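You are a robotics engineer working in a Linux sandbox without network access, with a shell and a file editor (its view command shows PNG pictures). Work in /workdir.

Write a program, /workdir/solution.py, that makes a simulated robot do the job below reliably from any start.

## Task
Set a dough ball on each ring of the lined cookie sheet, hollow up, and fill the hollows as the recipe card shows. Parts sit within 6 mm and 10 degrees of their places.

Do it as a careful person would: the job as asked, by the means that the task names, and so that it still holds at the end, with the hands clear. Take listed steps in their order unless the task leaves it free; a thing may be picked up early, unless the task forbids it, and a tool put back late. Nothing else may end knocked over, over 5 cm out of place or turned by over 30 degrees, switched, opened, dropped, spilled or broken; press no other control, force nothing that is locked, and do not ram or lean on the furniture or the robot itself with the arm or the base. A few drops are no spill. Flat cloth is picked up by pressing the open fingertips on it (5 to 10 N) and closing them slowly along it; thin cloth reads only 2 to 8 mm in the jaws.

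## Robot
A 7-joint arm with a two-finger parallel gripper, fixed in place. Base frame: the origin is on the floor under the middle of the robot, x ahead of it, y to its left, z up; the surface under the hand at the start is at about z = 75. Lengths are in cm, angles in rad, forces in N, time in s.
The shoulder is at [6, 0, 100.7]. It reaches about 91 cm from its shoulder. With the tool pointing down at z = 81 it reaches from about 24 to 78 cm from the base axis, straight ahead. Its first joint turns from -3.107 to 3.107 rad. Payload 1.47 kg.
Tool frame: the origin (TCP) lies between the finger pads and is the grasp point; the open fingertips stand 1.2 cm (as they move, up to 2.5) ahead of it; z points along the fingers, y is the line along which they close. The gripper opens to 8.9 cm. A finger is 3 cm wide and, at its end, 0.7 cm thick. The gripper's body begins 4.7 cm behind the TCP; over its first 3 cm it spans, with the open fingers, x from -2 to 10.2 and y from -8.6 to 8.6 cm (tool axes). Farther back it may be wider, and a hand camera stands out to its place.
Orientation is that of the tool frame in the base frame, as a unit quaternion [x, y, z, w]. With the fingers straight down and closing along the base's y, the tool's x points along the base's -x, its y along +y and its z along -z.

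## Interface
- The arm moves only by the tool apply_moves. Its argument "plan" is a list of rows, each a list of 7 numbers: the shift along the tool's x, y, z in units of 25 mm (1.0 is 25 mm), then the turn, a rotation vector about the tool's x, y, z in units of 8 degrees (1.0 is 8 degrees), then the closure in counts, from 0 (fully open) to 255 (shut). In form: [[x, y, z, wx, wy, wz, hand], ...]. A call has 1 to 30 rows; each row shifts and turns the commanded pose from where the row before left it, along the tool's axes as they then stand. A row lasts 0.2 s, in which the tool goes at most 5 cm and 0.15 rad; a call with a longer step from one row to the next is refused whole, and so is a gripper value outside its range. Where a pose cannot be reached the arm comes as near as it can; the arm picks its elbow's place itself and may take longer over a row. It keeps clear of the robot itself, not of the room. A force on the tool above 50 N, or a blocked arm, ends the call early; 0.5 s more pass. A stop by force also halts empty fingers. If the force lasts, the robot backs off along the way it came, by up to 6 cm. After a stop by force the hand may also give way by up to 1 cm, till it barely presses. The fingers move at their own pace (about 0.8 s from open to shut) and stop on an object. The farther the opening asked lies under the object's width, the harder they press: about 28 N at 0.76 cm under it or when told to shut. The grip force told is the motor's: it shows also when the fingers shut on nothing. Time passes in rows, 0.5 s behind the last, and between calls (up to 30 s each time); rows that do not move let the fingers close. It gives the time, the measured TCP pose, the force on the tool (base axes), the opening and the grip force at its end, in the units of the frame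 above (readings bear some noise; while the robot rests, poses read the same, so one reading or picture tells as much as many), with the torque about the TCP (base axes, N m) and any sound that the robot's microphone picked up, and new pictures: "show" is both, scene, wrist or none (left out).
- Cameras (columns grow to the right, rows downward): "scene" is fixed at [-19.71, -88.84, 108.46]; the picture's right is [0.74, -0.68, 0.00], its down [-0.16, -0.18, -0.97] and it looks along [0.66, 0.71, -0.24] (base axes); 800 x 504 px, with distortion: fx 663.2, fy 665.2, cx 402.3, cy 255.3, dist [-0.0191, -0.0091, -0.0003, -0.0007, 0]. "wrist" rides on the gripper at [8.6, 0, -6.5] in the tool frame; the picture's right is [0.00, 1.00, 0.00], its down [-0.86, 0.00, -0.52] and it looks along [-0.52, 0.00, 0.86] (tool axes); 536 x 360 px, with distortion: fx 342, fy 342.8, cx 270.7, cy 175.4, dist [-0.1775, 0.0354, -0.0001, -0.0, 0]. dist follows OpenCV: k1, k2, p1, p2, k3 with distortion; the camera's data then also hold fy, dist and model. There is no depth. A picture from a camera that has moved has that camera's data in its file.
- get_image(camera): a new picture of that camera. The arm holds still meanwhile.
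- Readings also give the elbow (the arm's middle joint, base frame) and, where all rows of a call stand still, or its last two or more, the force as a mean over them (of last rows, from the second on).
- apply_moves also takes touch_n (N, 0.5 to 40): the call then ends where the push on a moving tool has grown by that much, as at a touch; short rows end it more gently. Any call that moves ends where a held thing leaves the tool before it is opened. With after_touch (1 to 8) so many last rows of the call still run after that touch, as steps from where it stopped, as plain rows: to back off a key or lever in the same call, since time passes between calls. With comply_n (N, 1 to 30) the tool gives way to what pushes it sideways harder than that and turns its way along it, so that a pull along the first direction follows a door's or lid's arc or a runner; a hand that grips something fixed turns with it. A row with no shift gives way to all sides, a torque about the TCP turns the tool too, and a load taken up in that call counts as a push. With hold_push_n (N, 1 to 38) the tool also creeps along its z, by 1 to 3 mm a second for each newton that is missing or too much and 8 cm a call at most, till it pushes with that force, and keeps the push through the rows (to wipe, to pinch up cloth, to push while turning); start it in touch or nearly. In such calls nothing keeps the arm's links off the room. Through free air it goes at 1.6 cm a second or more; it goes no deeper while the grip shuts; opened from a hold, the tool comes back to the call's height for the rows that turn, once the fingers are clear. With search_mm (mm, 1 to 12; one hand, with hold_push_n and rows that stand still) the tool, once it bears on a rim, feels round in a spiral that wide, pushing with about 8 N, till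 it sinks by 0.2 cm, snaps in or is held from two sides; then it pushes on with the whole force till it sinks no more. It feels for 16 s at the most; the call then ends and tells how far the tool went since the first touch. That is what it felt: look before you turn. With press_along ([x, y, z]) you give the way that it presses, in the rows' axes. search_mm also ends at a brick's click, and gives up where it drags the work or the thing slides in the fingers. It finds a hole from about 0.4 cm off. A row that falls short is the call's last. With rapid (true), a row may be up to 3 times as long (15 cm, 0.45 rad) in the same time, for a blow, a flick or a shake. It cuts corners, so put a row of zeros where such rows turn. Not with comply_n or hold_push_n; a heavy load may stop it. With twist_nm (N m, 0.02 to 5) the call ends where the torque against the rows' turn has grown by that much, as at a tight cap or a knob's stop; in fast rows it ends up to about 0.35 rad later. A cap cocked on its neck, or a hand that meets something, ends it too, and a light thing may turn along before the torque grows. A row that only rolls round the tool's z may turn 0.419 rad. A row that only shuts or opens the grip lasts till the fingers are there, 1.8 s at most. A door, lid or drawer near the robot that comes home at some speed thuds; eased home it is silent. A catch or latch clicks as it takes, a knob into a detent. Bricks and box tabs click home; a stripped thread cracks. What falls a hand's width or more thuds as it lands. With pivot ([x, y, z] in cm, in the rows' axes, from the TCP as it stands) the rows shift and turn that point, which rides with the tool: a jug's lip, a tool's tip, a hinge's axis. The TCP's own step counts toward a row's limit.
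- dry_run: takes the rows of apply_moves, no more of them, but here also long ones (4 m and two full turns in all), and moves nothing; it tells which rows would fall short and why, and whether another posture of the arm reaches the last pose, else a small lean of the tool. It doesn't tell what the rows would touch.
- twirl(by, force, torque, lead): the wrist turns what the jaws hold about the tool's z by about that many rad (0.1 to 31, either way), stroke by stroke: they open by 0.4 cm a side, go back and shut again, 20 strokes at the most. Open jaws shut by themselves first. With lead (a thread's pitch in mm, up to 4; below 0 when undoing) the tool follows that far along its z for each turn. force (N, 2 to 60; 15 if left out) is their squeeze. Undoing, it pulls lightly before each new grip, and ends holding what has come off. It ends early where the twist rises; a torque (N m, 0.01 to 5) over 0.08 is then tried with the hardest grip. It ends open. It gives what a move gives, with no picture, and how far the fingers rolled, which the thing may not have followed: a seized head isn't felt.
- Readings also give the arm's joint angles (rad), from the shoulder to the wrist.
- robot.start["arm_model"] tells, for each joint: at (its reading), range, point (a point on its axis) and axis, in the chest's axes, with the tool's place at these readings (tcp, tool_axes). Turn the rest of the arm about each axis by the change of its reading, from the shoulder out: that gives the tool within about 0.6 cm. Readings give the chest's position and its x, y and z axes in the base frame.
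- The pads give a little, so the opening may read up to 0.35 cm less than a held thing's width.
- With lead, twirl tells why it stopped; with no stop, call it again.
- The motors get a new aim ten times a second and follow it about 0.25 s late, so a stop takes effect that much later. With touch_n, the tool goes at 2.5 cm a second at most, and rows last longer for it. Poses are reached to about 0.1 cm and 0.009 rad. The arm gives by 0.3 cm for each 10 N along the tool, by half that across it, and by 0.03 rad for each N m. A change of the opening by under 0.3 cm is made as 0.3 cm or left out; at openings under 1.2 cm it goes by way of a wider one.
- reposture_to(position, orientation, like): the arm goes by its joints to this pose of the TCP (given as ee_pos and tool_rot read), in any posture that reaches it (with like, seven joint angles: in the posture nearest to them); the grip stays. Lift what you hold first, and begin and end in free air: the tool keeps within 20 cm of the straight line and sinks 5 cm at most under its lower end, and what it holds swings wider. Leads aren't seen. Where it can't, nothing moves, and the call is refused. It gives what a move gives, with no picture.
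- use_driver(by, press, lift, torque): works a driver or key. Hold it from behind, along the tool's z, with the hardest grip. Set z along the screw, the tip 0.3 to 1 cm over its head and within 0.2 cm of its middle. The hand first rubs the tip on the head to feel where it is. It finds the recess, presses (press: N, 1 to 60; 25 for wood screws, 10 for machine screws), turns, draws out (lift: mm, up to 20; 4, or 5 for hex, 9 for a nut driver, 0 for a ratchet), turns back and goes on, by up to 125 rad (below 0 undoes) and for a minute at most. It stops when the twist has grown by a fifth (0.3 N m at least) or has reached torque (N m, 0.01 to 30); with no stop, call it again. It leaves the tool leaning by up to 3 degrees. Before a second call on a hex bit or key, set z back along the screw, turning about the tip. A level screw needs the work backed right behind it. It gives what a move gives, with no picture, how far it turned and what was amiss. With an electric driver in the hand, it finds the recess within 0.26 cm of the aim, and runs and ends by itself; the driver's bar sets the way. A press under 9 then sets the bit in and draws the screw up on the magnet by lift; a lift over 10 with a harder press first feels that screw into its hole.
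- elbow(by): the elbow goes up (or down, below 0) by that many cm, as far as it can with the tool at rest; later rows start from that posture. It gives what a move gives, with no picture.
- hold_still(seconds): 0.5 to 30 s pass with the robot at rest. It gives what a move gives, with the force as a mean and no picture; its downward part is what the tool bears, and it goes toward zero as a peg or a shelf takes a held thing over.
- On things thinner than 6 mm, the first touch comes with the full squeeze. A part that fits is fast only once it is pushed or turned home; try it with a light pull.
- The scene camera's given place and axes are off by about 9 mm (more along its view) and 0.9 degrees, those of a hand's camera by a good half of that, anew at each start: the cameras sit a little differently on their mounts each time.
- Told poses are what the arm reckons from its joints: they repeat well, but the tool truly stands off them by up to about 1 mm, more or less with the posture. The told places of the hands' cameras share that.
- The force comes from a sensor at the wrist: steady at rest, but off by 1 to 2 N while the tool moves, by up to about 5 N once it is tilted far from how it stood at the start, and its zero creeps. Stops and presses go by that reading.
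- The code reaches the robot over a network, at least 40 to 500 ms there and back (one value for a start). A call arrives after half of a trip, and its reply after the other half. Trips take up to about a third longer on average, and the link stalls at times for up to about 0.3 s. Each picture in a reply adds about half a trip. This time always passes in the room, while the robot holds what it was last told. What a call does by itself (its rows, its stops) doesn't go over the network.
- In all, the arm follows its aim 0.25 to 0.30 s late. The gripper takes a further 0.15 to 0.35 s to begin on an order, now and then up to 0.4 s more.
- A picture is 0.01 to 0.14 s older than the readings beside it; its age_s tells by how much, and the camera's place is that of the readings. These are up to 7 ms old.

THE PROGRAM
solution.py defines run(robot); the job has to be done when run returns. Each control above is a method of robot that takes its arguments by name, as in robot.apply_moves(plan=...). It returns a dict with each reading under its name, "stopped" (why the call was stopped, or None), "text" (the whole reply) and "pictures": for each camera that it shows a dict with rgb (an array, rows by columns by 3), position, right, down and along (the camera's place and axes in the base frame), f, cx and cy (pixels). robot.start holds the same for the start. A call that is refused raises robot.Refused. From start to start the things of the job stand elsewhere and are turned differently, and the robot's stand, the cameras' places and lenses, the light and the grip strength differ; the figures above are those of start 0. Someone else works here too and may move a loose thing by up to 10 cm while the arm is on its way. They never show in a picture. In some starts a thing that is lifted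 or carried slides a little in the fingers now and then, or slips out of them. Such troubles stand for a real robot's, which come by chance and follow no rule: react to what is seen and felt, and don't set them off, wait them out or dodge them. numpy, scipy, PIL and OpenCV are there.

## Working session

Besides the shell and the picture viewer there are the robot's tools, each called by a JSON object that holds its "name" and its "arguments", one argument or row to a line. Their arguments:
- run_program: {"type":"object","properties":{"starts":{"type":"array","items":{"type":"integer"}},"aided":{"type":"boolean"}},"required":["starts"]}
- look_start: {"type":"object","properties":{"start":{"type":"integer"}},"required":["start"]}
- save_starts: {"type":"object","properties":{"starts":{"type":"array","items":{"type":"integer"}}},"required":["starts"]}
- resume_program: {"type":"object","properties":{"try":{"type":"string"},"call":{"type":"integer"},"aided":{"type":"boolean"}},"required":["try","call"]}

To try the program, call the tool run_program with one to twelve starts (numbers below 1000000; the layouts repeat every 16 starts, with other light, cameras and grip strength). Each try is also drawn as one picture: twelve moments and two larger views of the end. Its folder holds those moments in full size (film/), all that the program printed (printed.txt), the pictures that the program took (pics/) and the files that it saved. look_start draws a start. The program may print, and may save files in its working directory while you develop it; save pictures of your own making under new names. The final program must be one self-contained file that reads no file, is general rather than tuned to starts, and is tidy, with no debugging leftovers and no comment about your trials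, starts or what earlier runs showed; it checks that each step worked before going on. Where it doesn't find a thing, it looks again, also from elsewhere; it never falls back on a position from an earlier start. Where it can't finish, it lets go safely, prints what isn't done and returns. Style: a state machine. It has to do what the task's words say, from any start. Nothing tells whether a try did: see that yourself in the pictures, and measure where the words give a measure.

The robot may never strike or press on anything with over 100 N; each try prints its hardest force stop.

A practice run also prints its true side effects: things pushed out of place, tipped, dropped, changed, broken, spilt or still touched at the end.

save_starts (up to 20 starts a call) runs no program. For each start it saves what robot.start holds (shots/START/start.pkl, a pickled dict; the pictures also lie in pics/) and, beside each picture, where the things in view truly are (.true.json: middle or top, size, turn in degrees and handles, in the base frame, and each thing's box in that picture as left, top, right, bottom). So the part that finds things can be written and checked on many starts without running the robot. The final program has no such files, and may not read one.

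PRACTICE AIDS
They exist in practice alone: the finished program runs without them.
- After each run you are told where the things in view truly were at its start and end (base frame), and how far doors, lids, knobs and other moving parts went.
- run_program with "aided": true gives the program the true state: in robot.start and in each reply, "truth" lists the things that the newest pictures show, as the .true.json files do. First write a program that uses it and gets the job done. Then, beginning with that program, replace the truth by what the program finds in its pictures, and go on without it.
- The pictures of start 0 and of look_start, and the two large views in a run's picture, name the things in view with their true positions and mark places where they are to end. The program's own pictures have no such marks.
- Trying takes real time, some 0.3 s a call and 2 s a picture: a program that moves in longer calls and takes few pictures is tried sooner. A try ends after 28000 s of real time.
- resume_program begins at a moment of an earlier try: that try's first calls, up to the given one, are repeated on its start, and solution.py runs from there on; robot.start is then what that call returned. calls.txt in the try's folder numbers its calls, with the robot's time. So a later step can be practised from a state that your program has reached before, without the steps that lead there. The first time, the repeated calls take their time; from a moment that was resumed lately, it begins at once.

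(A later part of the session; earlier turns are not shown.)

```bash
cd /workdir && wc -l src/*.py hooks.py && cat src/a_base.py src/b_sheet.py
```

```text
  302 src/a_base.py
  131 src/b_sheet.py
  345 src/c_things.py
  102 src/d_plan.py
  450 src/e_job.py
   57 hooks.py
 1387 total
"""Thumbprint cookies: a dough ball on each ring of the sheet, each hollow filled as the card shows.

Lengths are in cm, angles in rad, forces in N, all in the robot's base frame.
"""
from dataclasses import dataclass, field
from enum import Enum, auto
from functools import cached_property
from itertools import product

import cv2
import numpy as np
from scipy import ndimage
from scipy.optimize import least_squares
from scipy.spatial.transform import Rotation

UP = np.array([0.0, 0.0, 1.0])
TABLE_Z = 75.0
LINER_Z = TABLE_Z + 0.4
PLATTER_Z = TABLE_Z + 0.8
BOARD_Z = TABLE_Z + 1.0
RIM_Z = TABLE_Z + 1.4

# The 3-4-3 pattern that sheet and card share: (to the right, away or up), in pitches.
PATTERN = np.array([(x, row * np.sqrt(0.75))
                    for row, xs in ((1, (-1, 0, 1)), (0, (-1.5, -0.5, 0.5, 1.5)), (-1, (-1, 0, 1)))
                    for x in xs])
RING_PITCH = 7.4
RING_RADIUS = 2.63

SHOULDER = np.array([6.0, 0.0, 100.7])
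FULL_GAP = 8.9
CAMERA_AT = np.array([8.6, 0.0, -6.5])
CAMERA_PITCH = 0.543


def unit(v):
    return v / np.maximum(np.linalg.norm(v, axis=-1, keepdims=True), 1e-9)


def direction(angle):
    return np.stack([np.cos(angle), np.sin(angle), np.zeros_like(angle)], -1)


def turned(rotvec):
    return cv2.Rodrigues(np.asarray(rotvec, float))[0]


def wrapped(angle):
    return (angle + np.pi) % (2 * np.pi) - np.pi


def azimuth(point):
    return np.arctan2(point[1] - SHOULDER[1], point[0] - SHOULDER[0])


def at_height(point, z):
    return np.array([point[0], point[1], z])


def apart(a, b):
    """Distance as seen from above."""
    return np.linalg.norm(np.asarray(a)[..., :2] - np.asarray(b)[..., :2], axis=-1)


def sample(image, pixels):
    """The image at these (column, row) places, 0 outside it."""
    flat = np.asarray(pixels, np.float32).reshape(-1, 2)
    padded = np.concatenate([flat, np.zeros((-len(flat) % 1024, 2), np.float32)]).reshape(-1, 1024, 2)
    values = cv2.remap(image, padded, None, cv2.INTER_LINEAR)
    return values.reshape((-1,) + image.shape[2:])[:len(flat)].reshape(pixels.shape[:-1] + image.shape[2:])


def plane_grid(centre, half, step, z):
    span = np.arange(-half, half + step / 2, step)
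    x, y = np.meshgrid(centre[0] + span, centre[1] + span, indexing="ij")
    return np.stack([x, y, np.full_like(x, z)], -1)


def peaks(score, window, least):
    """Indices of the local maxima above a level, the highest first."""
    found = np.argwhere((score == ndimage.maximum_filter(score, window)) & (score > least))
    return [tuple(i) for i in found[np.argsort(-score[tuple(found.T)])]]


# ---------------------------------------------------------------- the hand

@dataclass
class Pose:
    """A tool pose: the way the hand camera looks out (heading), then a lean off the vertical."""
    point: np.ndarray
    heading: float
    lean: np.ndarray = field(default_factory=lambda: np.zeros(3))

    @property
    def axes(self):
        c, s = np.cos(self.heading), np.sin(self.heading)
        return turned(self.lean) @ np.array([[-c, -s, 0.0], [-s, c, 0.0], [0.0, 0.0, -1.0]])

    def shifted(self, by):
        return Pose(self.point + by, self.heading, self.lean)

    def at_z(self, z):
        return Pose(at_height(self.point, z), self.heading, self.lean)

    @property
    def swing(self):
        """The heading as the last joint feels it: counted from the line that runs out from the shoulder."""
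        return self.heading - azimuth(self.point)

    def toward(self, other, part):
        point = self.point + part * (other.point - self.point)
        return Pose(point, azimuth(point) + self.swing + part * (other.swing - self.swing),
                    self.lean + part * (other.lean - self.lean))

    def in_reach(self):
        """Whether the wrist lies within the arm's span, with some to spare."""
        along = self.axes[:, 2]
        out = self.point - 24.7 * along - SHOULDER
        return np.linalg.norm(out - 7.6 * unit(out - (out @ along) * along)) < 63.3


def lean_toward(angle, amount):
    """The lean that swings the fingertips out in this direction."""
    return amount * direction(angle - np.pi / 2)


def tip_length(gap):
    """How far the fingertips stand ahead of the TCP; they swing on links."""
    return np.sqrt(5.5 ** 2 - (gap / 2 - 0.9) ** 2) - 3.0


def finger_boxes(gap):
    """One finger as boxes in the tool frame: (half width, inner y, outer y, rear z, front z)."""
    tip, inner = tip_length(gap), gap / 2
    return [(1.5, inner, inner + 0.75, tip - 3.6, tip), (1.6, inner, inner + 1.5, tip - 6.0, tip - 2.6)]


class View:
    """A picture of the hand camera, its told place corrected by the mounting error."""

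    def __init__(self, picture, mount, gap, liner=(190.0, 190.0, 175.0)):
        self.rgb = picture["rgb"].astype(np.float32)
        self.liner = np.array(liner, np.float32)
        self.focal = np.array([picture["f"], picture.get("fy", picture["f"])])
        self.centre = np.array([picture["cx"], picture["cy"]])
        self.dist = np.array(picture.get("dist", np.zeros(5)), float)
        self.told_place = np.array(picture["position"], float)
        self.told_axes = Rotation.from_matrix(
            np.column_stack([picture[k] for k in ("right", "down", "along")])).as_matrix()
        self.gap = gap
        self.remount(mount)

    def remount(self, mount):
        self.place = self.told_place + self.told_axes @ mount[:3]
        self.axes = self.told_axes @ turned(mount[3:])
        pitch = turned([0.0, -CAMERA_PITCH, 0.0]) @ turned([0.0, 0.0, np.pi / 2])
        self.tool_axes = self.told_axes @ pitch.T
        self.tool_point = self.told_place - self.tool_axes @ CAMERA_AT
        self.free = self.outside_fingers()

    @cached_property
    def tones(self):
        """Each pixel's lightness, redness and blueness, as logarithms relative to the liner's colour."""
        red, green, blue = np.log(cv2.GaussianBlur(self.rgb, (0, 0), 0.7) / self.liner + 0.01).transpose(2, 0, 1)
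        return np.dstack([green, red - green, blue - green])

    def outside_fingers(self):
        """1 where the picture shows the room, 0 on the fingers and the border."""
        free = np.zeros(self.rgb.shape[:2], np.uint8)
        free[2:-2, 2:-2] = 1
        for half, inner, outer, rear, front in finger_boxes(self.gap):
            for side in (-1, 1):
                corners = np.array([(x, side * y, z) for x in (-half - 0.15, half + 0.15)
                                    for y in (inner - 0.1, outer + 0.25) for z in (rear, front + 0.15)])
                outline = self.project(self.tool_point + corners @ self.tool_axes.T)
                cv2.fillConvexPoly(free, cv2.convexHull(outline.round().astype(np.int32)), 0)
        return free.astype(np.float32)

    def project(self, points):
        local = (points - self.place) @ self.axes
        depth = np.maximum(local[..., 2], 1e-3)
        x, y = local[..., 0] / depth, local[..., 1] / depth
        r2 = x * x + y * y
        k1, k2, p1, p2, k3 = self.dist
        lens = np.minimum(r2, 1.6)
        gain = 1 + lens * (k1 + lens * (k2 + lens * k3))
        bent = np.stack([x * gain + 2 * p1 * x * y + p2 * (lens + 2 * x * x),
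                         y * gain + 2 * p2 * x * y + p1 * (lens + 2 * y * y)], -1)
        return np.clip(bent * self.focal + self.centre, -5000, 5000)

    def local_rays(self, pixels):
        normal = ((pixels - self.centre) / self.focal).reshape(-1, 1, 2).astype(float)
        flat = cv2.undistortPointsIter(normal, np.eye(3), self.dist, None, None, (3, 20, 1e-9))[:, 0]
        return unit(np.column_stack([flat, np.ones(len(flat))]))

    def rays(self, pixels):
        return self.local_rays(pixels) @ self.axes.T

    def sees(self, points):
        return sample(self.free, self.project(points)) > 0.99


def on_plane(origin, rays, z):
    return origin + rays * ((z - origin[2]) / rays[..., 2:])


class Blocked(Exception):
    """A move through what should be free air was stopped."""


class Arm:
    """Moves by poses, keeps the newest readings and takes pictures."""

    def __init__(self, robot):
        self.robot = robot
        self.mount = np.zeros(6)
        self.liner = (190.0, 190.0, 175.0)
        self.closure = 0.0
        self.reading = robot.start
        self.pose = self.measured(0.0)

    @property
    def gap(self):
        return self.reading["finger_gap"]

    @property
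    def squeeze(self):
        return self.reading["finger_force"]

    def measured(self, heading_near):
        axes = Rotation.from_quat(self.reading["tool_rot"]).as_matrix()
        swing = np.cross(-UP, axes[:, 2])
        lean = unit(swing) * np.arctan2(np.linalg.norm(swing), -axes[2, 2])
        back = turned(-lean) @ axes[:, 0]
        heading = heading_near + wrapped(np.arctan2(-back[1], -back[0]) - heading_near)
        return Pose(np.array(self.reading["ee_pos"], float), heading, lean)

    def move(self, *way, step=3.0, gap=None, touch=None):
        """Go through these poses; False if the move ended early."""
        if gap is not None:
            self.closure = float(np.clip(255 * (1 - gap / FULL_GAP), 0, 255))
        poses = [self.pose]
        for goal in way:
            start = poses[-1]
            count = max(1, int(np.ceil(np.linalg.norm(goal.point - start.point) / step)))
            while True:
                leg = [start.toward(goal, i / count) for i in range(count + 1)]
                if all(abs(b.heading - a.heading) + np.linalg.norm(b.lean - a.lean) < 0.14 for a, b in zip(leg, leg[1:])):
                    break
                count += 1
            poses += leg[1:]
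        rows = [np.r_[a.axes.T @ (b.point - a.point) / 2.5,
                      Rotation.from_matrix(a.axes.T @ b.axes).as_rotvec(degrees=True) / 8,
                      self.closure].tolist() for a, b in zip(poses, poses[1:])]
        guard = {} if touch is None else {"touch_n": touch}
        for first in range(0, len(rows), 30):
            self.reading = self.robot.apply_moves(plan=rows[first:first + 30], show="none", **guard)
            self.pose = poses[min(first + 30, len(rows))]
            reached = self.measured(self.pose.heading)
            if self.reading["stopped"] or np.linalg.norm(reached.point - self.pose.point) > 0.7:
                self.pose = reached
                return False
            if touch is None:
                self.pose = self.pose.toward(reached, 0.4)     # rows are relative, so errors would add up
        return True

    def travel(self, *way, **options):
        if not self.move(*way, **options):
            raise Blocked(self.reading["stopped"] or "a pose was not reached")

    def set_gap(self, gap):
        """Work the fingers where the hand stands; brushing a thing on the way may end the call early."""
        for _ in range(3):
            if self.move(self.pose, gap=gap):
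                break

    def reposture(self, pose):
        """Go to a pose with the elbow up and the wrist on the side of its range that the job uses."""
        around = azimuth(pose.point)
        like = [around, 0.0, 0.0, 1.9, 0.0, 1.3, around - pose.heading - np.pi]
        self.reading = self.robot.reposture_to(position=pose.point.tolist(), like=[float(q) for q in like],
                                               orientation=Rotation.from_matrix(pose.axes).as_quat().tolist())
        self.pose = self.measured(pose.heading)

    def look(self):
        picture = self.robot.get_image(camera="wrist")["pictures"]["wrist"]
        return View(picture, self.mount, self.gap, self.liner)


def viewpoint(target, height, swing, pitch=0.3):
    """The pose whose camera, this high over the table and this far off the vertical, looks at a target.

    swing is the heading, counted from the line that runs from the shoulder to the target.
    """
    heading = azimuth(target) + swing
    lean = lean_toward(heading, pitch - CAMERA_PITCH)
    camera = at_height(target, TABLE_Z + height) - direction(heading) * height * np.tan(pitch - 0.1)
    pose = Pose(camera - Pose(camera, heading, lean).axes @ CAMERA_AT, heading, lean)
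    while not pose.in_reach():
        pose = pose.shifted(-direction(azimuth(pose.point)))
    return pose


# ---------------------------------------------------------------- the sheet

@dataclass
class Sheet:
    """The sheet's middle, on its liner, and the direction across it, away from the robot."""
    centre: np.ndarray
    facing: float

    @property
    def axes(self):
        return np.array([direction(self.facing - np.pi / 2), direction(self.facing)])

    @property
    def rings(self):
        return self.point(PATTERN * RING_PITCH)

    def point(self, right_away):
        return self.centre + np.asarray(right_away, float) @ self.axes

    def local(self, points):
        return (points - self.centre) @ self.axes.T


def thin_lines(view):
    """How much darker each pixel is than what lies on both sides of it, where that is bright."""
    grey = cv2.GaussianBlur(view.rgb[..., 1:].mean(2), (0, 0), 0.6)
    ground = cv2.morphologyEx(grey, cv2.MORPH_CLOSE, np.ones((9, 9), np.uint8))
    return (ground - grey) / (ground + 25) * view.free


def ring_centres(view):
    """The middles of the printed rings that a view shows."""
    step = 0.2
    grid = plane_grid(on_plane(view.place, view.axes[:, 2], LINER_Z), 42, step, LINER_Z)
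    lines = np.minimum(sample(thin_lines(view), view.project(grid)), 0.15)
    radius = np.hypot(*np.mgrid[-17:18, -17:18]) * step
    ring, beside = np.exp(-((radius - RING_RADIUS) / 0.16) ** 2), np.abs(radius - RING_RADIUS) < 0.7
    score = cv2.filter2D(lines, -1, ring / ring.sum() - beside / beside.sum())
    return np.array([grid[i] for i in peaks(score, 15, max(0.012, 0.45 * score.max()))[:20]]).reshape(-1, 3)


def match_pattern(centres):
    """The sheet that explains most of these ring centres, and how many it explains."""
    best, most = None, 0
    model = PATTERN * RING_PITCH
    sides = [(a, b) for a in model for b in model if abs(np.linalg.norm(a - b) - RING_PITCH) < 0.1]
    for i, p in enumerate(centres):
        for q in centres[:i]:
            if abs(apart(p, q) - RING_PITCH) > 0.6:
                continue
            for a, b in sides:
                facing = np.arctan2(*(q - p)[1::-1]) - np.arctan2(*(b - a)[::-1]) + np.pi / 2
                sheet = Sheet(np.zeros(3), facing)
                sheet.centre = (p + q) / 2 - sheet.point((a + b) / 2)
                misses = apart(sheet.rings[:, None], centres[None]).min(1)
                count = np.sum(np.clip(1 - (misses / 1.5) ** 2, 0, 1))
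                if count > most:
                    best, most = sheet, count
    if best is not None:
        best.facing = azimuth(best.centre) + wrapped(2 * (best.facing - azimuth(best.centre))) / 2
    return best, most


def ring_points(view, sheet, reach):
    """Pixels on the printed rings, sought this far from where they should be, with their rings' numbers."""
    radii = RING_RADIUS + np.arange(-reach, reach + 0.01, 0.04)
    spokes = direction(np.linspace(0, 2 * np.pi, 24, endpoint=False))[:, None] * radii[:, None]
    pixels = view.project(sheet.rings[:, None, None] + spokes)
    line = sample(thin_lines(view), pixels)
    top = line.max(-1, keepdims=True)
    near_top = np.abs(radii - radii[line.argmax(-1)][..., None]) < 0.25
    weight = np.maximum(line - 0.4 * top, 0) * near_top + 1e-9
    good = (top[..., 0] > 0.06) & (sample(view.free, pixels).min(-1) > 0.99)
    return ((pixels * weight[..., None]).sum(2) / weight.sum(2)[..., None])[good], np.nonzero(good)[0]


def follow_sheet(view, sheet, reach=0.6):
    """The sheet as this view shows it near its last place, and the count of ring points that agree."""
    agree = 0
    for width in (reach, 0.4):
        pixels, ring = ring_points(view, sheet, width)
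        if len(ring) < 12:
            return sheet, 0
        seen = on_plane(view.place, view.rays(pixels), LINER_Z)

        def moved(x, start=sheet):
            return Sheet(start.centre + (x[0], x[1], 0), start.facing + x[2] / 10)

        fit = least_squares(lambda x: np.r_[apart(seen, moved(x).rings[ring]) - RING_RADIUS, 0.02 * x],
                            np.zeros(3), loss="cauchy", f_scale=0.1)
        sheet, agree = moved(fit.x), int(np.sum(np.abs(fit.fun[:-3]) < 0.15))
    return sheet, agree


def liner_colour(views, sheet):
    spots = (sheet.rings[:, None] + direction(np.arange(6.0))).reshape(-1, 3)
    return np.median(np.concatenate([sample(v.rgb, v.project(spots[v.sees(spots)])) for v in views]), 0)


def calibrate(views, sheet, mount):
    """Fit the camera's mounting error and the sheet's place to the rings in several views.

    Each view may be off by as much as the arm's told poses are. Also gives the worst of those errors.
    """
    sightings = []
    for view in views:
        view.remount(mount)
        pixels, ring = ring_points(view, follow_sheet(view, sheet, 1.0)[0], 0.5)
        if len(ring) >= 40:
            sightings.append((view, view.local_rays(pixels), ring))
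    if len(sightings) < max(2, len(views) - 1):
        return sheet, mount, np.inf
    mount_spread, pose_spread = np.repeat([0.5, 0.01], 3), np.repeat([0.06, 0.002], 3)

    def unpack(x):
        return Sheet(sheet.centre + (x[0], x[1], 0), sheet.facing + x[2] / 10), x[3:9] * mount_spread

    def errors(x):
        fitted, offset = unpack(x)
        rings, out = fitted.rings, [x[3:]]
        for (view, rays, ring), slack in zip(sightings, x[9:].reshape(-1, 6) * pose_spread):
            total = offset + slack
            seen = on_plane(view.told_place + view.told_axes @ total[:3],
                            rays @ (view.told_axes @ turned(total[3:])).T, LINER_Z)
            out.append(np.arcsinh((apart(seen, rings[ring]) - RING_RADIUS) / 0.03))
        return np.concatenate(out)

    x = least_squares(errors, np.r_[np.zeros(3), mount / mount_spread, np.zeros(6 * len(sightings))]).x
    return *unpack(x), np.abs(x[9:]).max()
```

```bash
cd /workdir && cat src/c_things.py src/d_plan.py
```

```text
# ---------------------------------------------------------------- dough balls and fillings

@dataclass(frozen=True)
class Kind:
    """A spheroid, cut flat at half_height and widest a little under its middle (belly), and its colour.

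    The colour is lightness, redness and blueness, each with its spread; crispness is how round it must look.
    """
    name: str
    radius: float
    pole: float
    half_height: float
    tone: tuple
    spread: tuple
    belly: float = 0.0
    crispness: float = 0.0
    closings: tuple = (1.52, 1.42, 1.32, 1.22)
    squeeze: float = 2.6
    margins: tuple = (0.7, 0.5, 0.35)

    @property
    def hold(self):
        return self.closings[1]

    def likeness(self, tones):
        squares = ((tones - np.float32(self.tone)) / np.float32(self.spread)) ** 2
        return np.exp(-0.5 * np.sum(squares * squares, -1))

    def size_ratio(self, offsets, axis):
        """Under 1 for points inside the body, 1 on its skin."""
        along = offsets @ axis
        across = np.sum(offsets ** 2, -1) - along ** 2
        return np.sqrt(np.maximum(across / self.radius ** 2 + ((along + self.belly) / self.pole) ** 2,
                                  (along / self.half_height) ** 2))


DOUGH = Kind("dough ball", 2.165, 1.94, 1.2, (-1.9, 0.31, 0.0), (0.95, 0.2, 0.2), belly=0.145,
             closings=(3.95, 3.82, 3.69, 3.55, 3.4, 3.25), squeeze=2.0, margins=(0.7, 0.5, 0.3))
HAZELNUT = Kind("hazelnut", 0.8, 0.8, 0.8, (-0.6, 0.19, -0.31), (0.75, 0.17, 0.19), crispness=0.35)
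CHERRY = Kind("cherry", 0.86, 0.86, 0.86, (-1.5, 1.05, 0.22), (1.0, 0.42, 0.3), crispness=0.4,
              closings=(1.62, 1.52, 1.42, 1.32, 1.22))
WHITE_DROP = Kind("white drop", 0.87, 0.87, 0.87, (-0.15, -0.05, 0.06), (0.75, 0.13, 0.16), crispness=0.56)
FILLINGS = (HAZELNUT, CHERRY, WHITE_DROP)


@dataclass(eq=False)
class Thing:
    kind: Kind
    centre: np.ndarray
    axis: np.ndarray = field(default_factory=UP.copy)
    fit: float = 0.0
    views: list = field(default_factory=list)
    misses: list = field(default_factory=list)
    slack: float = 0.42
    doubted: bool = False
    confirmed: bool = False

    @property
    def top(self):
        return self.centre[2] + self.kind.half_height + (self.kind.radius - self.kind.half_height) * np.sin(self.tilt)

    @property
    def tilt(self):
        return np.arccos(min(1.0, abs(self.axis[2])))


def grazing(kind, offsets, rays, axis):
    """The least size ratio along rays that pass the centre at these offsets."""
    steps = np.linspace(-1, 1, 41 if kind is DOUGH else 1)[:, None] * (kind.radius - kind.half_height) * 1.3
    return kind.size_ratio(offsets[:, None] + steps * rays[:, None], axis).min(1)


def across_sight(view, centre, count):
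    """The line of sight to a point and unit spokes square to it."""
    sight = unit(centre - view.place)
    first = unit(np.cross(view.axes[:, 1], sight))
    angles = np.linspace(0, 2 * np.pi, count, endpoint=False)[:, None]
    return sight, np.cos(angles) * first + np.sin(angles) * np.cross(sight, first)


def outline(view, thing, reach):
    """Rays through the thing's edge, sought within reach of the expected one, and how many were in view."""
    kind = thing.kind
    sight, spokes = across_sight(view, thing.centre, 40)
    pixel = np.linalg.norm(thing.centre - view.place) / view.focal[0]
    expected = kind.pole / grazing(kind, spokes * kind.pole, np.tile(sight, (40, 1)), thing.axis)
    count = int(np.ceil(2 * reach / pixel)) + 5
    shifts = np.arange(-count, count + 1) * pixel / 2
    pixels = view.project(thing.centre + spokes[:, None] * (expected[:, None] + shifts)[..., None])
    tones, colours = sample(view.tones, pixels), sample(view.rgb / view.liner, pixels)
    slope = np.linalg.norm(ndimage.gaussian_filter1d(colours, 1.6, axis=1, order=1), axis=-1)
    like = kind.likeness(tones)
    inside, outside = like[:, :-10], like[:, 10:]
    change = np.clip(inside - outside, 0, 1) + (0.02 if kind is DOUGH else 0.15)
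    score = slope[:, 5:-5] * change * np.exp(-0.5 * (shifts[5:-5] / reach) ** 2)
    rows = np.arange(len(spokes))
    best = score.argmax(1) + 5
    nearby = best[:, None] + np.arange(-3, 4)
    weight = np.maximum(slope[rows[:, None], nearby] - 0.5 * slope[rows, best][:, None], 0) + 1e-9
    edge = np.sum(pixels[rows[:, None], nearby] * weight[..., None], 1) / weight.sum(1)[:, None]
    shown = sample(view.free, pixels[:, count - 4:count + 5]).min(1) > 0.99
    good = shown & (sample(view.free, edge) > 0.99) & (slope[rows, best] > 0.004)
    if kind is DOUGH:
        good &= change[rows, best - 5] > 0.2
    return (view.rays(edge[good]) if good.any() else np.zeros((0, 3))), int(shown.sum())


def fitted(thing, views, spread=(3.0, 3.0, 1.0), tilt_spread=0.0, reaches=(0.45, 0.25, 0.15)):
    """The thing moved to where its outline fits these views; fit is the share of the outline that agrees.

    spread (by coordinate) and tilt_spread tell how far its place and axis may be off.
    """
    kind, start, x = thing.kind, thing, np.zeros(5)
    noise = 0.07 if kind is DOUGH else 0.05
    first = unit(np.cross(start.axis, (0.6, 0.8, 0.01)))
    swings = np.array([first, np.cross(start.axis, first)])

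    def posed(x):
        return start.centre + x[:3] * spread, turned(tilt_spread * x[3:] @ swings) @ start.axis

    for reach in reaches:
        edges = [outline(view, thing, reach * kind.radius) for view in views]
        rays = np.concatenate([found for found, _ in edges])
        if len(rays) < 12:
            return Thing(kind, start.centre, start.axis, 0.0, views)
        origins = np.concatenate([np.tile(view.place, (len(found), 1)) for view, (found, _) in zip(views, edges)])

        def misses(x):
            centre, axis = posed(x)
            offsets = origins - centre
            offsets -= rays * np.sum(offsets * rays, 1)[:, None]
            return np.linalg.norm(offsets, axis=1) * (1 - 1 / grazing(kind, offsets, rays, axis))

        def errors(x):
            scaled = misses(x) / noise
            return np.r_[np.sign(scaled) * np.sqrt(np.log1p(scaled ** 2)) * 0.7, x]

        x = least_squares(errors, x, max_nfev=25).x
        agree = np.sum(np.abs(misses(x)) < 2.2 * noise) / max(sum(shown for _, shown in edges), 20)
        thing = Thing(kind, *posed(x), agree, views)
    return thing


def body_tones(view, centre, radius):
    """The tones that a view shows within this radius of a point."""
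    spokes = across_sight(view, centre, 12)[1]
    points = centre + np.concatenate([spokes * radius * part for part in (0.35, 0.7, 1.0)])
    return sample(view.tones, view.project(points[view.sees(points)])) if view.sees(points).any() else np.zeros((0, 3))


def showing(views, centre, radius):
    """The views in which most of such a body is to be seen."""
    return [v for v in views if v.sees(centre) and v.sees(centre + radius * across_sight(v, centre, 12)[1]).mean() > 0.6]


def distinct(things, least):
    kept = []
    for thing in sorted(things, key=lambda t: -t.fit):
        if all(np.linalg.norm(thing.centre - other.centre) > least for other in kept):
            kept.append(thing)
    return kept


def find_dough(views, centre, half):
    """The dough balls in a square of the table."""
    grid = plane_grid(centre, half, 0.25, TABLE_Z + 2.0)
    disc = (np.hypot(*np.mgrid[-6:7, -6:7]) <= 6).astype(np.float32)
    total, weight = np.zeros(grid.shape[:2]), np.zeros(grid.shape[:2])
    for view in views:
        pixels = view.project(grid)
        free = sample(view.free, pixels)
        total += cv2.filter2D(sample(DOUGH.likeness(view.tones), pixels) * free, -1, disc / disc.sum())
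        weight += cv2.filter2D(free, -1, disc / disc.sum())
    score = ndimage.gaussian_filter(total / np.maximum(weight, 0.7), 1.5)
    balls = []
    for index in peaks(score, 11, 0.4)[:24]:
        seen = showing(views, grid[index], DOUGH.radius)
        if seen:
            ball = fitted(Thing(DOUGH, grid[index]), seen, tilt_spread=0.5)
            if ball.fit > 0.55 and TABLE_Z + 0.7 < ball.centre[2] < TABLE_Z + 5.0:
                balls.append(ball)
    return distinct(balls, 2.3)


def roundness(view, points):
    """How well the picture's edges run round a filling's outline at each of these points, up to 1."""
    smooth = cv2.GaussianBlur(view.tones, (0, 0), 0.8) * np.float32([1.0, 2.0, 2.0])
    gx, gy = (cv2.Sobel(smooth, -1, *d, scale=1 / 8) for d in ((1, 0), (0, 1)))
    cosine, sine, power = np.sum(gx * gx - gy * gy, 2), np.sum(2 * gx * gy, 2), np.sum(gx * gx + gy * gy, 2)
    gain = view.free / (power + 0.012 ** 2 + 2 * np.median(power))
    pixels = view.project(points)
    free = sample(view.free, pixels) > 0.99
    radius = np.linalg.norm(view.project(points + 0.83 * unit(np.cross(points - view.place, view.axes[:, 1]))) - pixels, axis=-1)
    level = np.round(np.log(np.clip(radius, 5, 40)) / 0.1)
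    score = np.zeros(points.shape[:-1])
    for step in np.unique(level[free]):
        size = np.exp(0.1 * step)
        half = int(size * 1.3 + 2)
        y, x = np.mgrid[-half:half + 1, -half:half + 1]
        ring = np.exp(-((np.hypot(x, y) - size) / (0.6 + 0.08 * size)) ** 2)
        ring, twice = ring / ring.sum(), 2 * np.arctan2(y, x)
        match = cv2.filter2D(cosine * gain, -1, ring * np.cos(twice)) + cv2.filter2D(sine * gain, -1, ring * np.sin(twice))
        here = free & (level == step)
        score[here] = sample(match, pixels[here])
    return score, free


def filling_kind(views, centre):
    """The filling whose colour these views show at a point, and how much of that colour they show."""
    tones = np.concatenate([body_tones(view, centre, 0.5) for view in views])
    shares = [kind.likeness(tones).mean() if len(tones) else 0.0 for kind in FILLINGS]
    return FILLINGS[int(np.argmax(shares))], max(shares)


def find_fillings(views, centre, half, heights=(0.8, 1.2, 1.6), spread=0.4):
    """The fillings in a square of the table, their centres at about these heights over it."""
    grid = np.stack([plane_grid(centre, half, 0.15, TABLE_Z + height) for height in heights])
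    scores, frees = zip(*(roundness(view, grid) for view in views))
    score = np.sum(scores, 0) / np.maximum(np.sum(frees, 0), min(len(views), 1.5))
    found = []
    for index in peaks(score, (2 * len(heights), 9, 9), 0.2)[:30]:
        seen = showing(views, grid[index], 0.85)
        kind, share = filling_kind(seen, grid[index]) if seen else (None, 0.0)
        if share > 0.3 and score[index] > kind.crispness:
            thing = fitted(Thing(kind, grid[index]), seen, (1.0, 1.0, spread), reaches=(0.35, 0.25))
            if thing.fit > 0.45:
                found.append(thing)
    return distinct(found, 1.2)



@dataclass
class Slab:
    """A rectangle on the table, as an obstacle. With a wall it is hollow, like the sheet's rim."""
    centre: np.ndarray
    axes: np.ndarray
    half: np.ndarray
    top: float
    wall: float = np.inf

    def distance(self, points):
        """How far points lie outside it as seen from above; below 0 over it."""
        past = np.abs((points - self.centre) @ self.axes.T) - self.half
        outside = np.linalg.norm(np.maximum(past, 0), axis=-1) + np.minimum(past.max(-1), 0)
        return np.maximum(outside, -outside - self.wall)


def find_platter(views, centre, half):
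    """The blue platter in a square of the table, or None."""
    step = 0.1
    grid = plane_grid(centre, half, step, PLATTER_Z)
    blue, seen = np.zeros(grid.shape[:2]), np.zeros(grid.shape[:2])
    for view in views:
        pixels = view.project(grid)
        tones, free = sample(view.tones, pixels), sample(view.free, pixels) > 0.99
        blue += free & (tones[..., 2] - tones[..., 1] > 0.15) & (tones[..., 0] > -1.0)
        seen += free
    mask = cv2.morphologyEx(((blue > 0.55 * seen) & (seen > 1)).astype(np.uint8), cv2.MORPH_OPEN, np.ones((21, 21)))
    best, most = None, 100.0
    for contour in cv2.findContours(mask, cv2.RETR_EXTERNAL, cv2.CHAIN_APPROX_SIMPLE)[0]:
        corners = cv2.boxPoints(cv2.minAreaRect(contour))[:, ::-1] * step
        sides = np.pad(np.diff(corners[:3], axis=0), ((0, 0), (0, 1)))
        size, area = np.linalg.norm(sides, axis=1), cv2.contourArea(contour) * step ** 2
        if area > max(most, 0.88 * size.prod()) and size.max() < 26:
            best, most = Slab(grid[0, 0] + (*corners.mean(0), 0), unit(sides), size / 2 + 0.1, PLATTER_Z), area
    return best


def find_board(views, sheet, balls):
    """The board, as the rectangle of its size with the clearest edges near the balls that lie on it, or None."""
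    raised = np.array([ball.centre for ball in balls if abs(ball.centre[2] - BOARD_Z - DOUGH.half_height) < 0.2])
    if len(raised) < 3:
        return None
    step, half = 0.2, np.array([14.0, 10.0])
    span, (wide, deep) = np.arange(-26, 26, step), np.round(half / step).astype(int)
    flat = np.stack(np.meshgrid(span, span, indexing="ij"), -1)
    middle, best, most = at_height(raised.mean(0), BOARD_Z), None, 0.0
    for turn in np.radians(np.arange(-16, 16.1, 1.0)):
        axes = Sheet(middle, sheet.facing + turn).axes
        grid = middle + flat @ axes
        edges, seen = np.zeros((2,) + grid.shape[:2]), np.full(grid.shape[:2], 0.5)
        for view in views:
            pixels = view.project(grid)
            free, light = sample(view.free, pixels) > 0.99, sample(view.tones, pixels)[..., 0]
            edges += np.minimum(np.abs(np.gradient(light)), 0.05) * (free & (light > -1.2))
            seen += free
        ends = ndimage.uniform_filter1d(edges[0] / seen, 2 * deep, axis=1)
        sides = ndimage.uniform_filter1d(edges[1] / seen, 2 * wide, axis=0)
        score = np.roll(ends, wide, 0) + np.roll(ends, -wide, 0) + np.roll(sides, deep, 1) + np.roll(sides, -deep, 1)
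        spread = (raised - middle) @ axes.T
        score *= np.all((flat > spread.max(0) - half - 0.4) & (flat < spread.min(0) + half + 0.4), -1)
        if score.max() > most:
            best, most = Slab(grid[np.unravel_index(score.argmax(), score.shape)], axes, half + 0.2, BOARD_Z), score.max()
    return best


# ---------------------------------------------------------------- the card

CARD_PITCH = 5.1


def printed_fillings(view):
    """The middles of the light or red spots that a view shows inside brown rings."""
    light, red = view.tones[..., 0], view.tones[..., 1]
    brown = ((light < -1.1) & (red > 0.03) & (red < 0.62) & (view.free > 0)).astype(np.uint8)
    contours, tree = cv2.findContours(brown, cv2.RETR_CCOMP, cv2.CHAIN_APPROX_NONE)
    spots = []
    for i, contour in enumerate(contours):
        if tree[0, i, 3] >= 0 and len(contour) > 15:
            edge = contour[:, 0].astype(float)
            middle, ellipse = edge.mean(0), cv2.fitEllipse(contour)[1]
            oval = abs(cv2.contourArea(contour) / (np.pi / 4 * np.prod(ellipse) + 1) - 1) < 0.15
            if oval and sample(brown.astype(np.float32), middle + 1.3 * (edge - middle)).mean() > 0.8:
                spots.append(middle)
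    return np.array(spots).reshape(-1, 2)


def read_card(view, sheet):
    """The filling for each ring, as the card behind the sheet shows it, and the ground the card takes; or None."""
    spots = printed_fillings(view)
    if len(spots) < len(PATTERN):
        return None
    spots = spots[np.argsort(np.linalg.norm(spots - np.median(spots, 0), axis=1))[:len(PATTERN)]]
    right, away = sheet.axes
    upward, rays = unit(UP + 0.6 * away), view.rays(spots)
    flat = rays @ np.column_stack([right, upward]) / (rays @ np.cross(upward, right))[:, None]
    along = np.linalg.svd(flat - flat.mean(0))[2][0]
    along *= np.sign(along[0])
    rows = np.split(np.argsort(flat @ (along[1], -along[0])), (3, 7))
    order = np.concatenate([row[np.argsort(flat[row] @ along)] for row in rows])
    mapping = cv2.findHomography(flat[order], PATTERN)[0]
    if mapping is None or np.abs(cv2.perspectiveTransform(flat[order][None], mapping)[0] - PATTERN).max() > 0.1:
        return None
    tones = sample(view.tones, spots[order][:, None] + 2.0 * direction(np.arange(6.0))[:, :2])
    shares = np.array([kind.likeness(np.median(tones, 1)) for kind in FILLINGS])
    if np.any(shares.max(0) < 0.1 + 2 * np.sort(shares, 0)[-2]):
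        return None
    local = view.local_rays(spots[order])
    _, turn, shift = cv2.solvePnP(np.pad(PATTERN * CARD_PITCH, ((0, 0), (0, 1))), local[:, :2] / local[:, 2:],
                                  np.eye(3), None, flags=cv2.SOLVEPNP_SQPNP)
    across, slope, _ = (view.axes @ turned(turn)).T
    foot = on_plane(view.place + view.axes @ shift[:, 0], slope, TABLE_Z)
    axes = np.array([unit(at_height(across, 0)), unit(np.cross(UP, across))])
    return [FILLINGS[i] for i in shares.argmax(0)], Slab(foot + 6 * axes[1], axes, np.array([13.0, 6.0]), TABLE_Z + 20)

# ---------------------------------------------------------------- planning a grip

BACK_LINE = 14.0        # behind this line, counted from the sheet's middle, stand the card and other tall things
HOVER = 6.0
SWINGS = np.arange(-5.9, -0.3, 0.08)
HAND_BODY = np.array([(x, side * y, z) for side in (-1, 1) for x, y, z in
                      ((-2, 7.5, -4.7), (2, 7.5, -4.7), (10.2, 4.5, -4.7), (12, 4.5, -8), (-4.5, 3, -12))])


@dataclass
class Grip:
    """The pose in which the fingers shut or open, their opening when clear, and the thing in the tool frame."""
    pose: Pose
    gap: float
    offset: np.ndarray
    room: float
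    cost: float


def finger_points(gap):
    """Points on the ends and outer sides of both fingers, in the tool frame."""
    tip, inner = tip_length(gap), gap / 2
    return np.array([(x, side * (inner + out), tip - back) for side in (-1, 1) for x in np.linspace(-1.5, 1.5, 5)
                     for out, back in ((0, 0), (0.75, 0), (0.75, 1.3), (1.5, 2.6))])


class Surroundings:
    """What the hand has to keep clear of near one spot."""

    def __init__(self, spot, sheet, slabs, things, floor):
        self.sheet, self.floor = sheet, floor
        size = np.array([16.1, 11.1])
        slabs = [Slab(sheet.centre, sheet.axes, size, LINER_Z), Slab(sheet.centre, sheet.axes, size, RIM_Z, 1.2), *slabs]
        self.slabs = [slab for slab in slabs if slab is not None and slab.distance(spot) < 7]
        self.things = [thing for thing in things if apart(thing.centre, spot) < 9]

    def room(self, points):
        """How far points stay from it all. Height counts threefold, since it is known better."""
        z = points[..., 2]
        room = 3 * (z - self.floor)
        for slab in self.slabs:
            room = np.minimum(room, np.maximum(slab.distance(points), 3 * (z - slab.top)))
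        for thing in self.things:
            room = np.minimum(room, np.maximum(apart(points, thing.centre) - thing.kind.radius, 3 * (z - thing.top)))
        return room

    def body_cost(self, points):
        """The price of bringing the hand's body low, among the tall things or near the robot's column."""
        intrusion = np.maximum.reduce([self.sheet.local(points)[..., 1] - BACK_LINE + 1.0,
                                       14.0 - apart(points, np.zeros(3)),
                                       4 * (TABLE_Z + 5.0 - points[..., 2])])
        return 0.3 * np.maximum(intrusion, 0).max(-1) ** 2


def plan_grip(centre, kind, seats, axes, around, now, shunned=()):
    """The best pose for the fingers about a thing whose middle is at centre, or None if none is in reach.

    seats lists (the thing's middle in the tool frame, a price). axes holds the thing's axis in the tool frame and
    in the room, or is None if its tilt does not matter. Headings near the shunned ones cost more.
    """
    out = azimuth(centre)
    headings = out + SWINGS
    upright = np.array([Pose(centre, heading).axes for heading in headings])
    options = [np.tile(lean_toward(out, amount), (len(headings), 1)) for amount in (0, 0.08, 0.16, 0.24, 0.32, 0.42, -0.2)]
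    if axes is not None:
        swing = np.cross(upright @ axes[0], axes[1])
        level = unit(swing) * np.arcsin(np.linalg.norm(swing, axis=1, keepdims=True).clip(0, 1))
        options += [part * level for part in (0.3, 0.5, 0.7, 1.0) if np.abs(level).max() > 0.02]
    base = 0.04 * np.abs(headings - now.heading)
    for heading in shunned:
        base = base + 6 * np.exp(-(wrapped(2 * (headings - heading)) / 0.7) ** 2)
    best = None
    for leans in options:
        tools = Rotation.from_rotvec(leans).as_matrix() @ upright
        price = base + 2 * np.linalg.norm(leans, axis=1)
        if axes is not None:
            price = price + 6 * np.arccos(np.clip(tools @ axes[0] @ axes[1], -1, 1))
        if best is not None and price.min() > best.cost:
            continue
        reachable = np.array([all(Pose(centre - 2 * tool[:, 2] + rise * UP, heading, lean).in_reach() for rise in (0, HOVER))
                              for tool, heading, lean in zip(tools, headings, leans)])
        price = np.where(reachable, price, np.inf)
        for (offset, seat_price), margin in product(seats, kind.margins):
            gap = 2 * (kind.radius + margin)
            points = np.concatenate([finger_points(gap), finger_points(kind.hold), HAND_BODY]) - offset
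            points = centre + points @ tools.transpose(0, 2, 1)
            room = np.minimum(around.room(points[:, :-len(HAND_BODY)]).min(1), margin - 0.1)
            cost = price + seat_price + 16 * np.maximum(0.55 - room, 0) ** 2 + around.body_cost(points[:, -len(HAND_BODY):])
            i = cost.argmin()
            if cost[i] < (np.inf if best is None else best.cost):
                best = Grip(Pose(centre - tools[i] @ offset, headings[i], leans[i]), gap, offset, room[i], cost[i])
    return best


def pick_seats(kind):
    """The places between the fingers where a thing may be taken, each with its price."""
    tip = tip_length(kind.hold)
    if kind is DOUGH:
        return [(np.array([0.0, 0.0, tip - depth]), 4 * (0.65 - depth)) for depth in (0.65, 0.5, 0.35, 0.2)]
    return [(np.array([x, 0.0, tip - depth]), 0.9 * x * x + 12 * (0.45 - depth) ** 2)
            for x in (0, -0.35, 0.35, -0.7, 0.7, -1.0, 1.0) for depth in (0.45, 0.3, 0.15, -0.1)]
```

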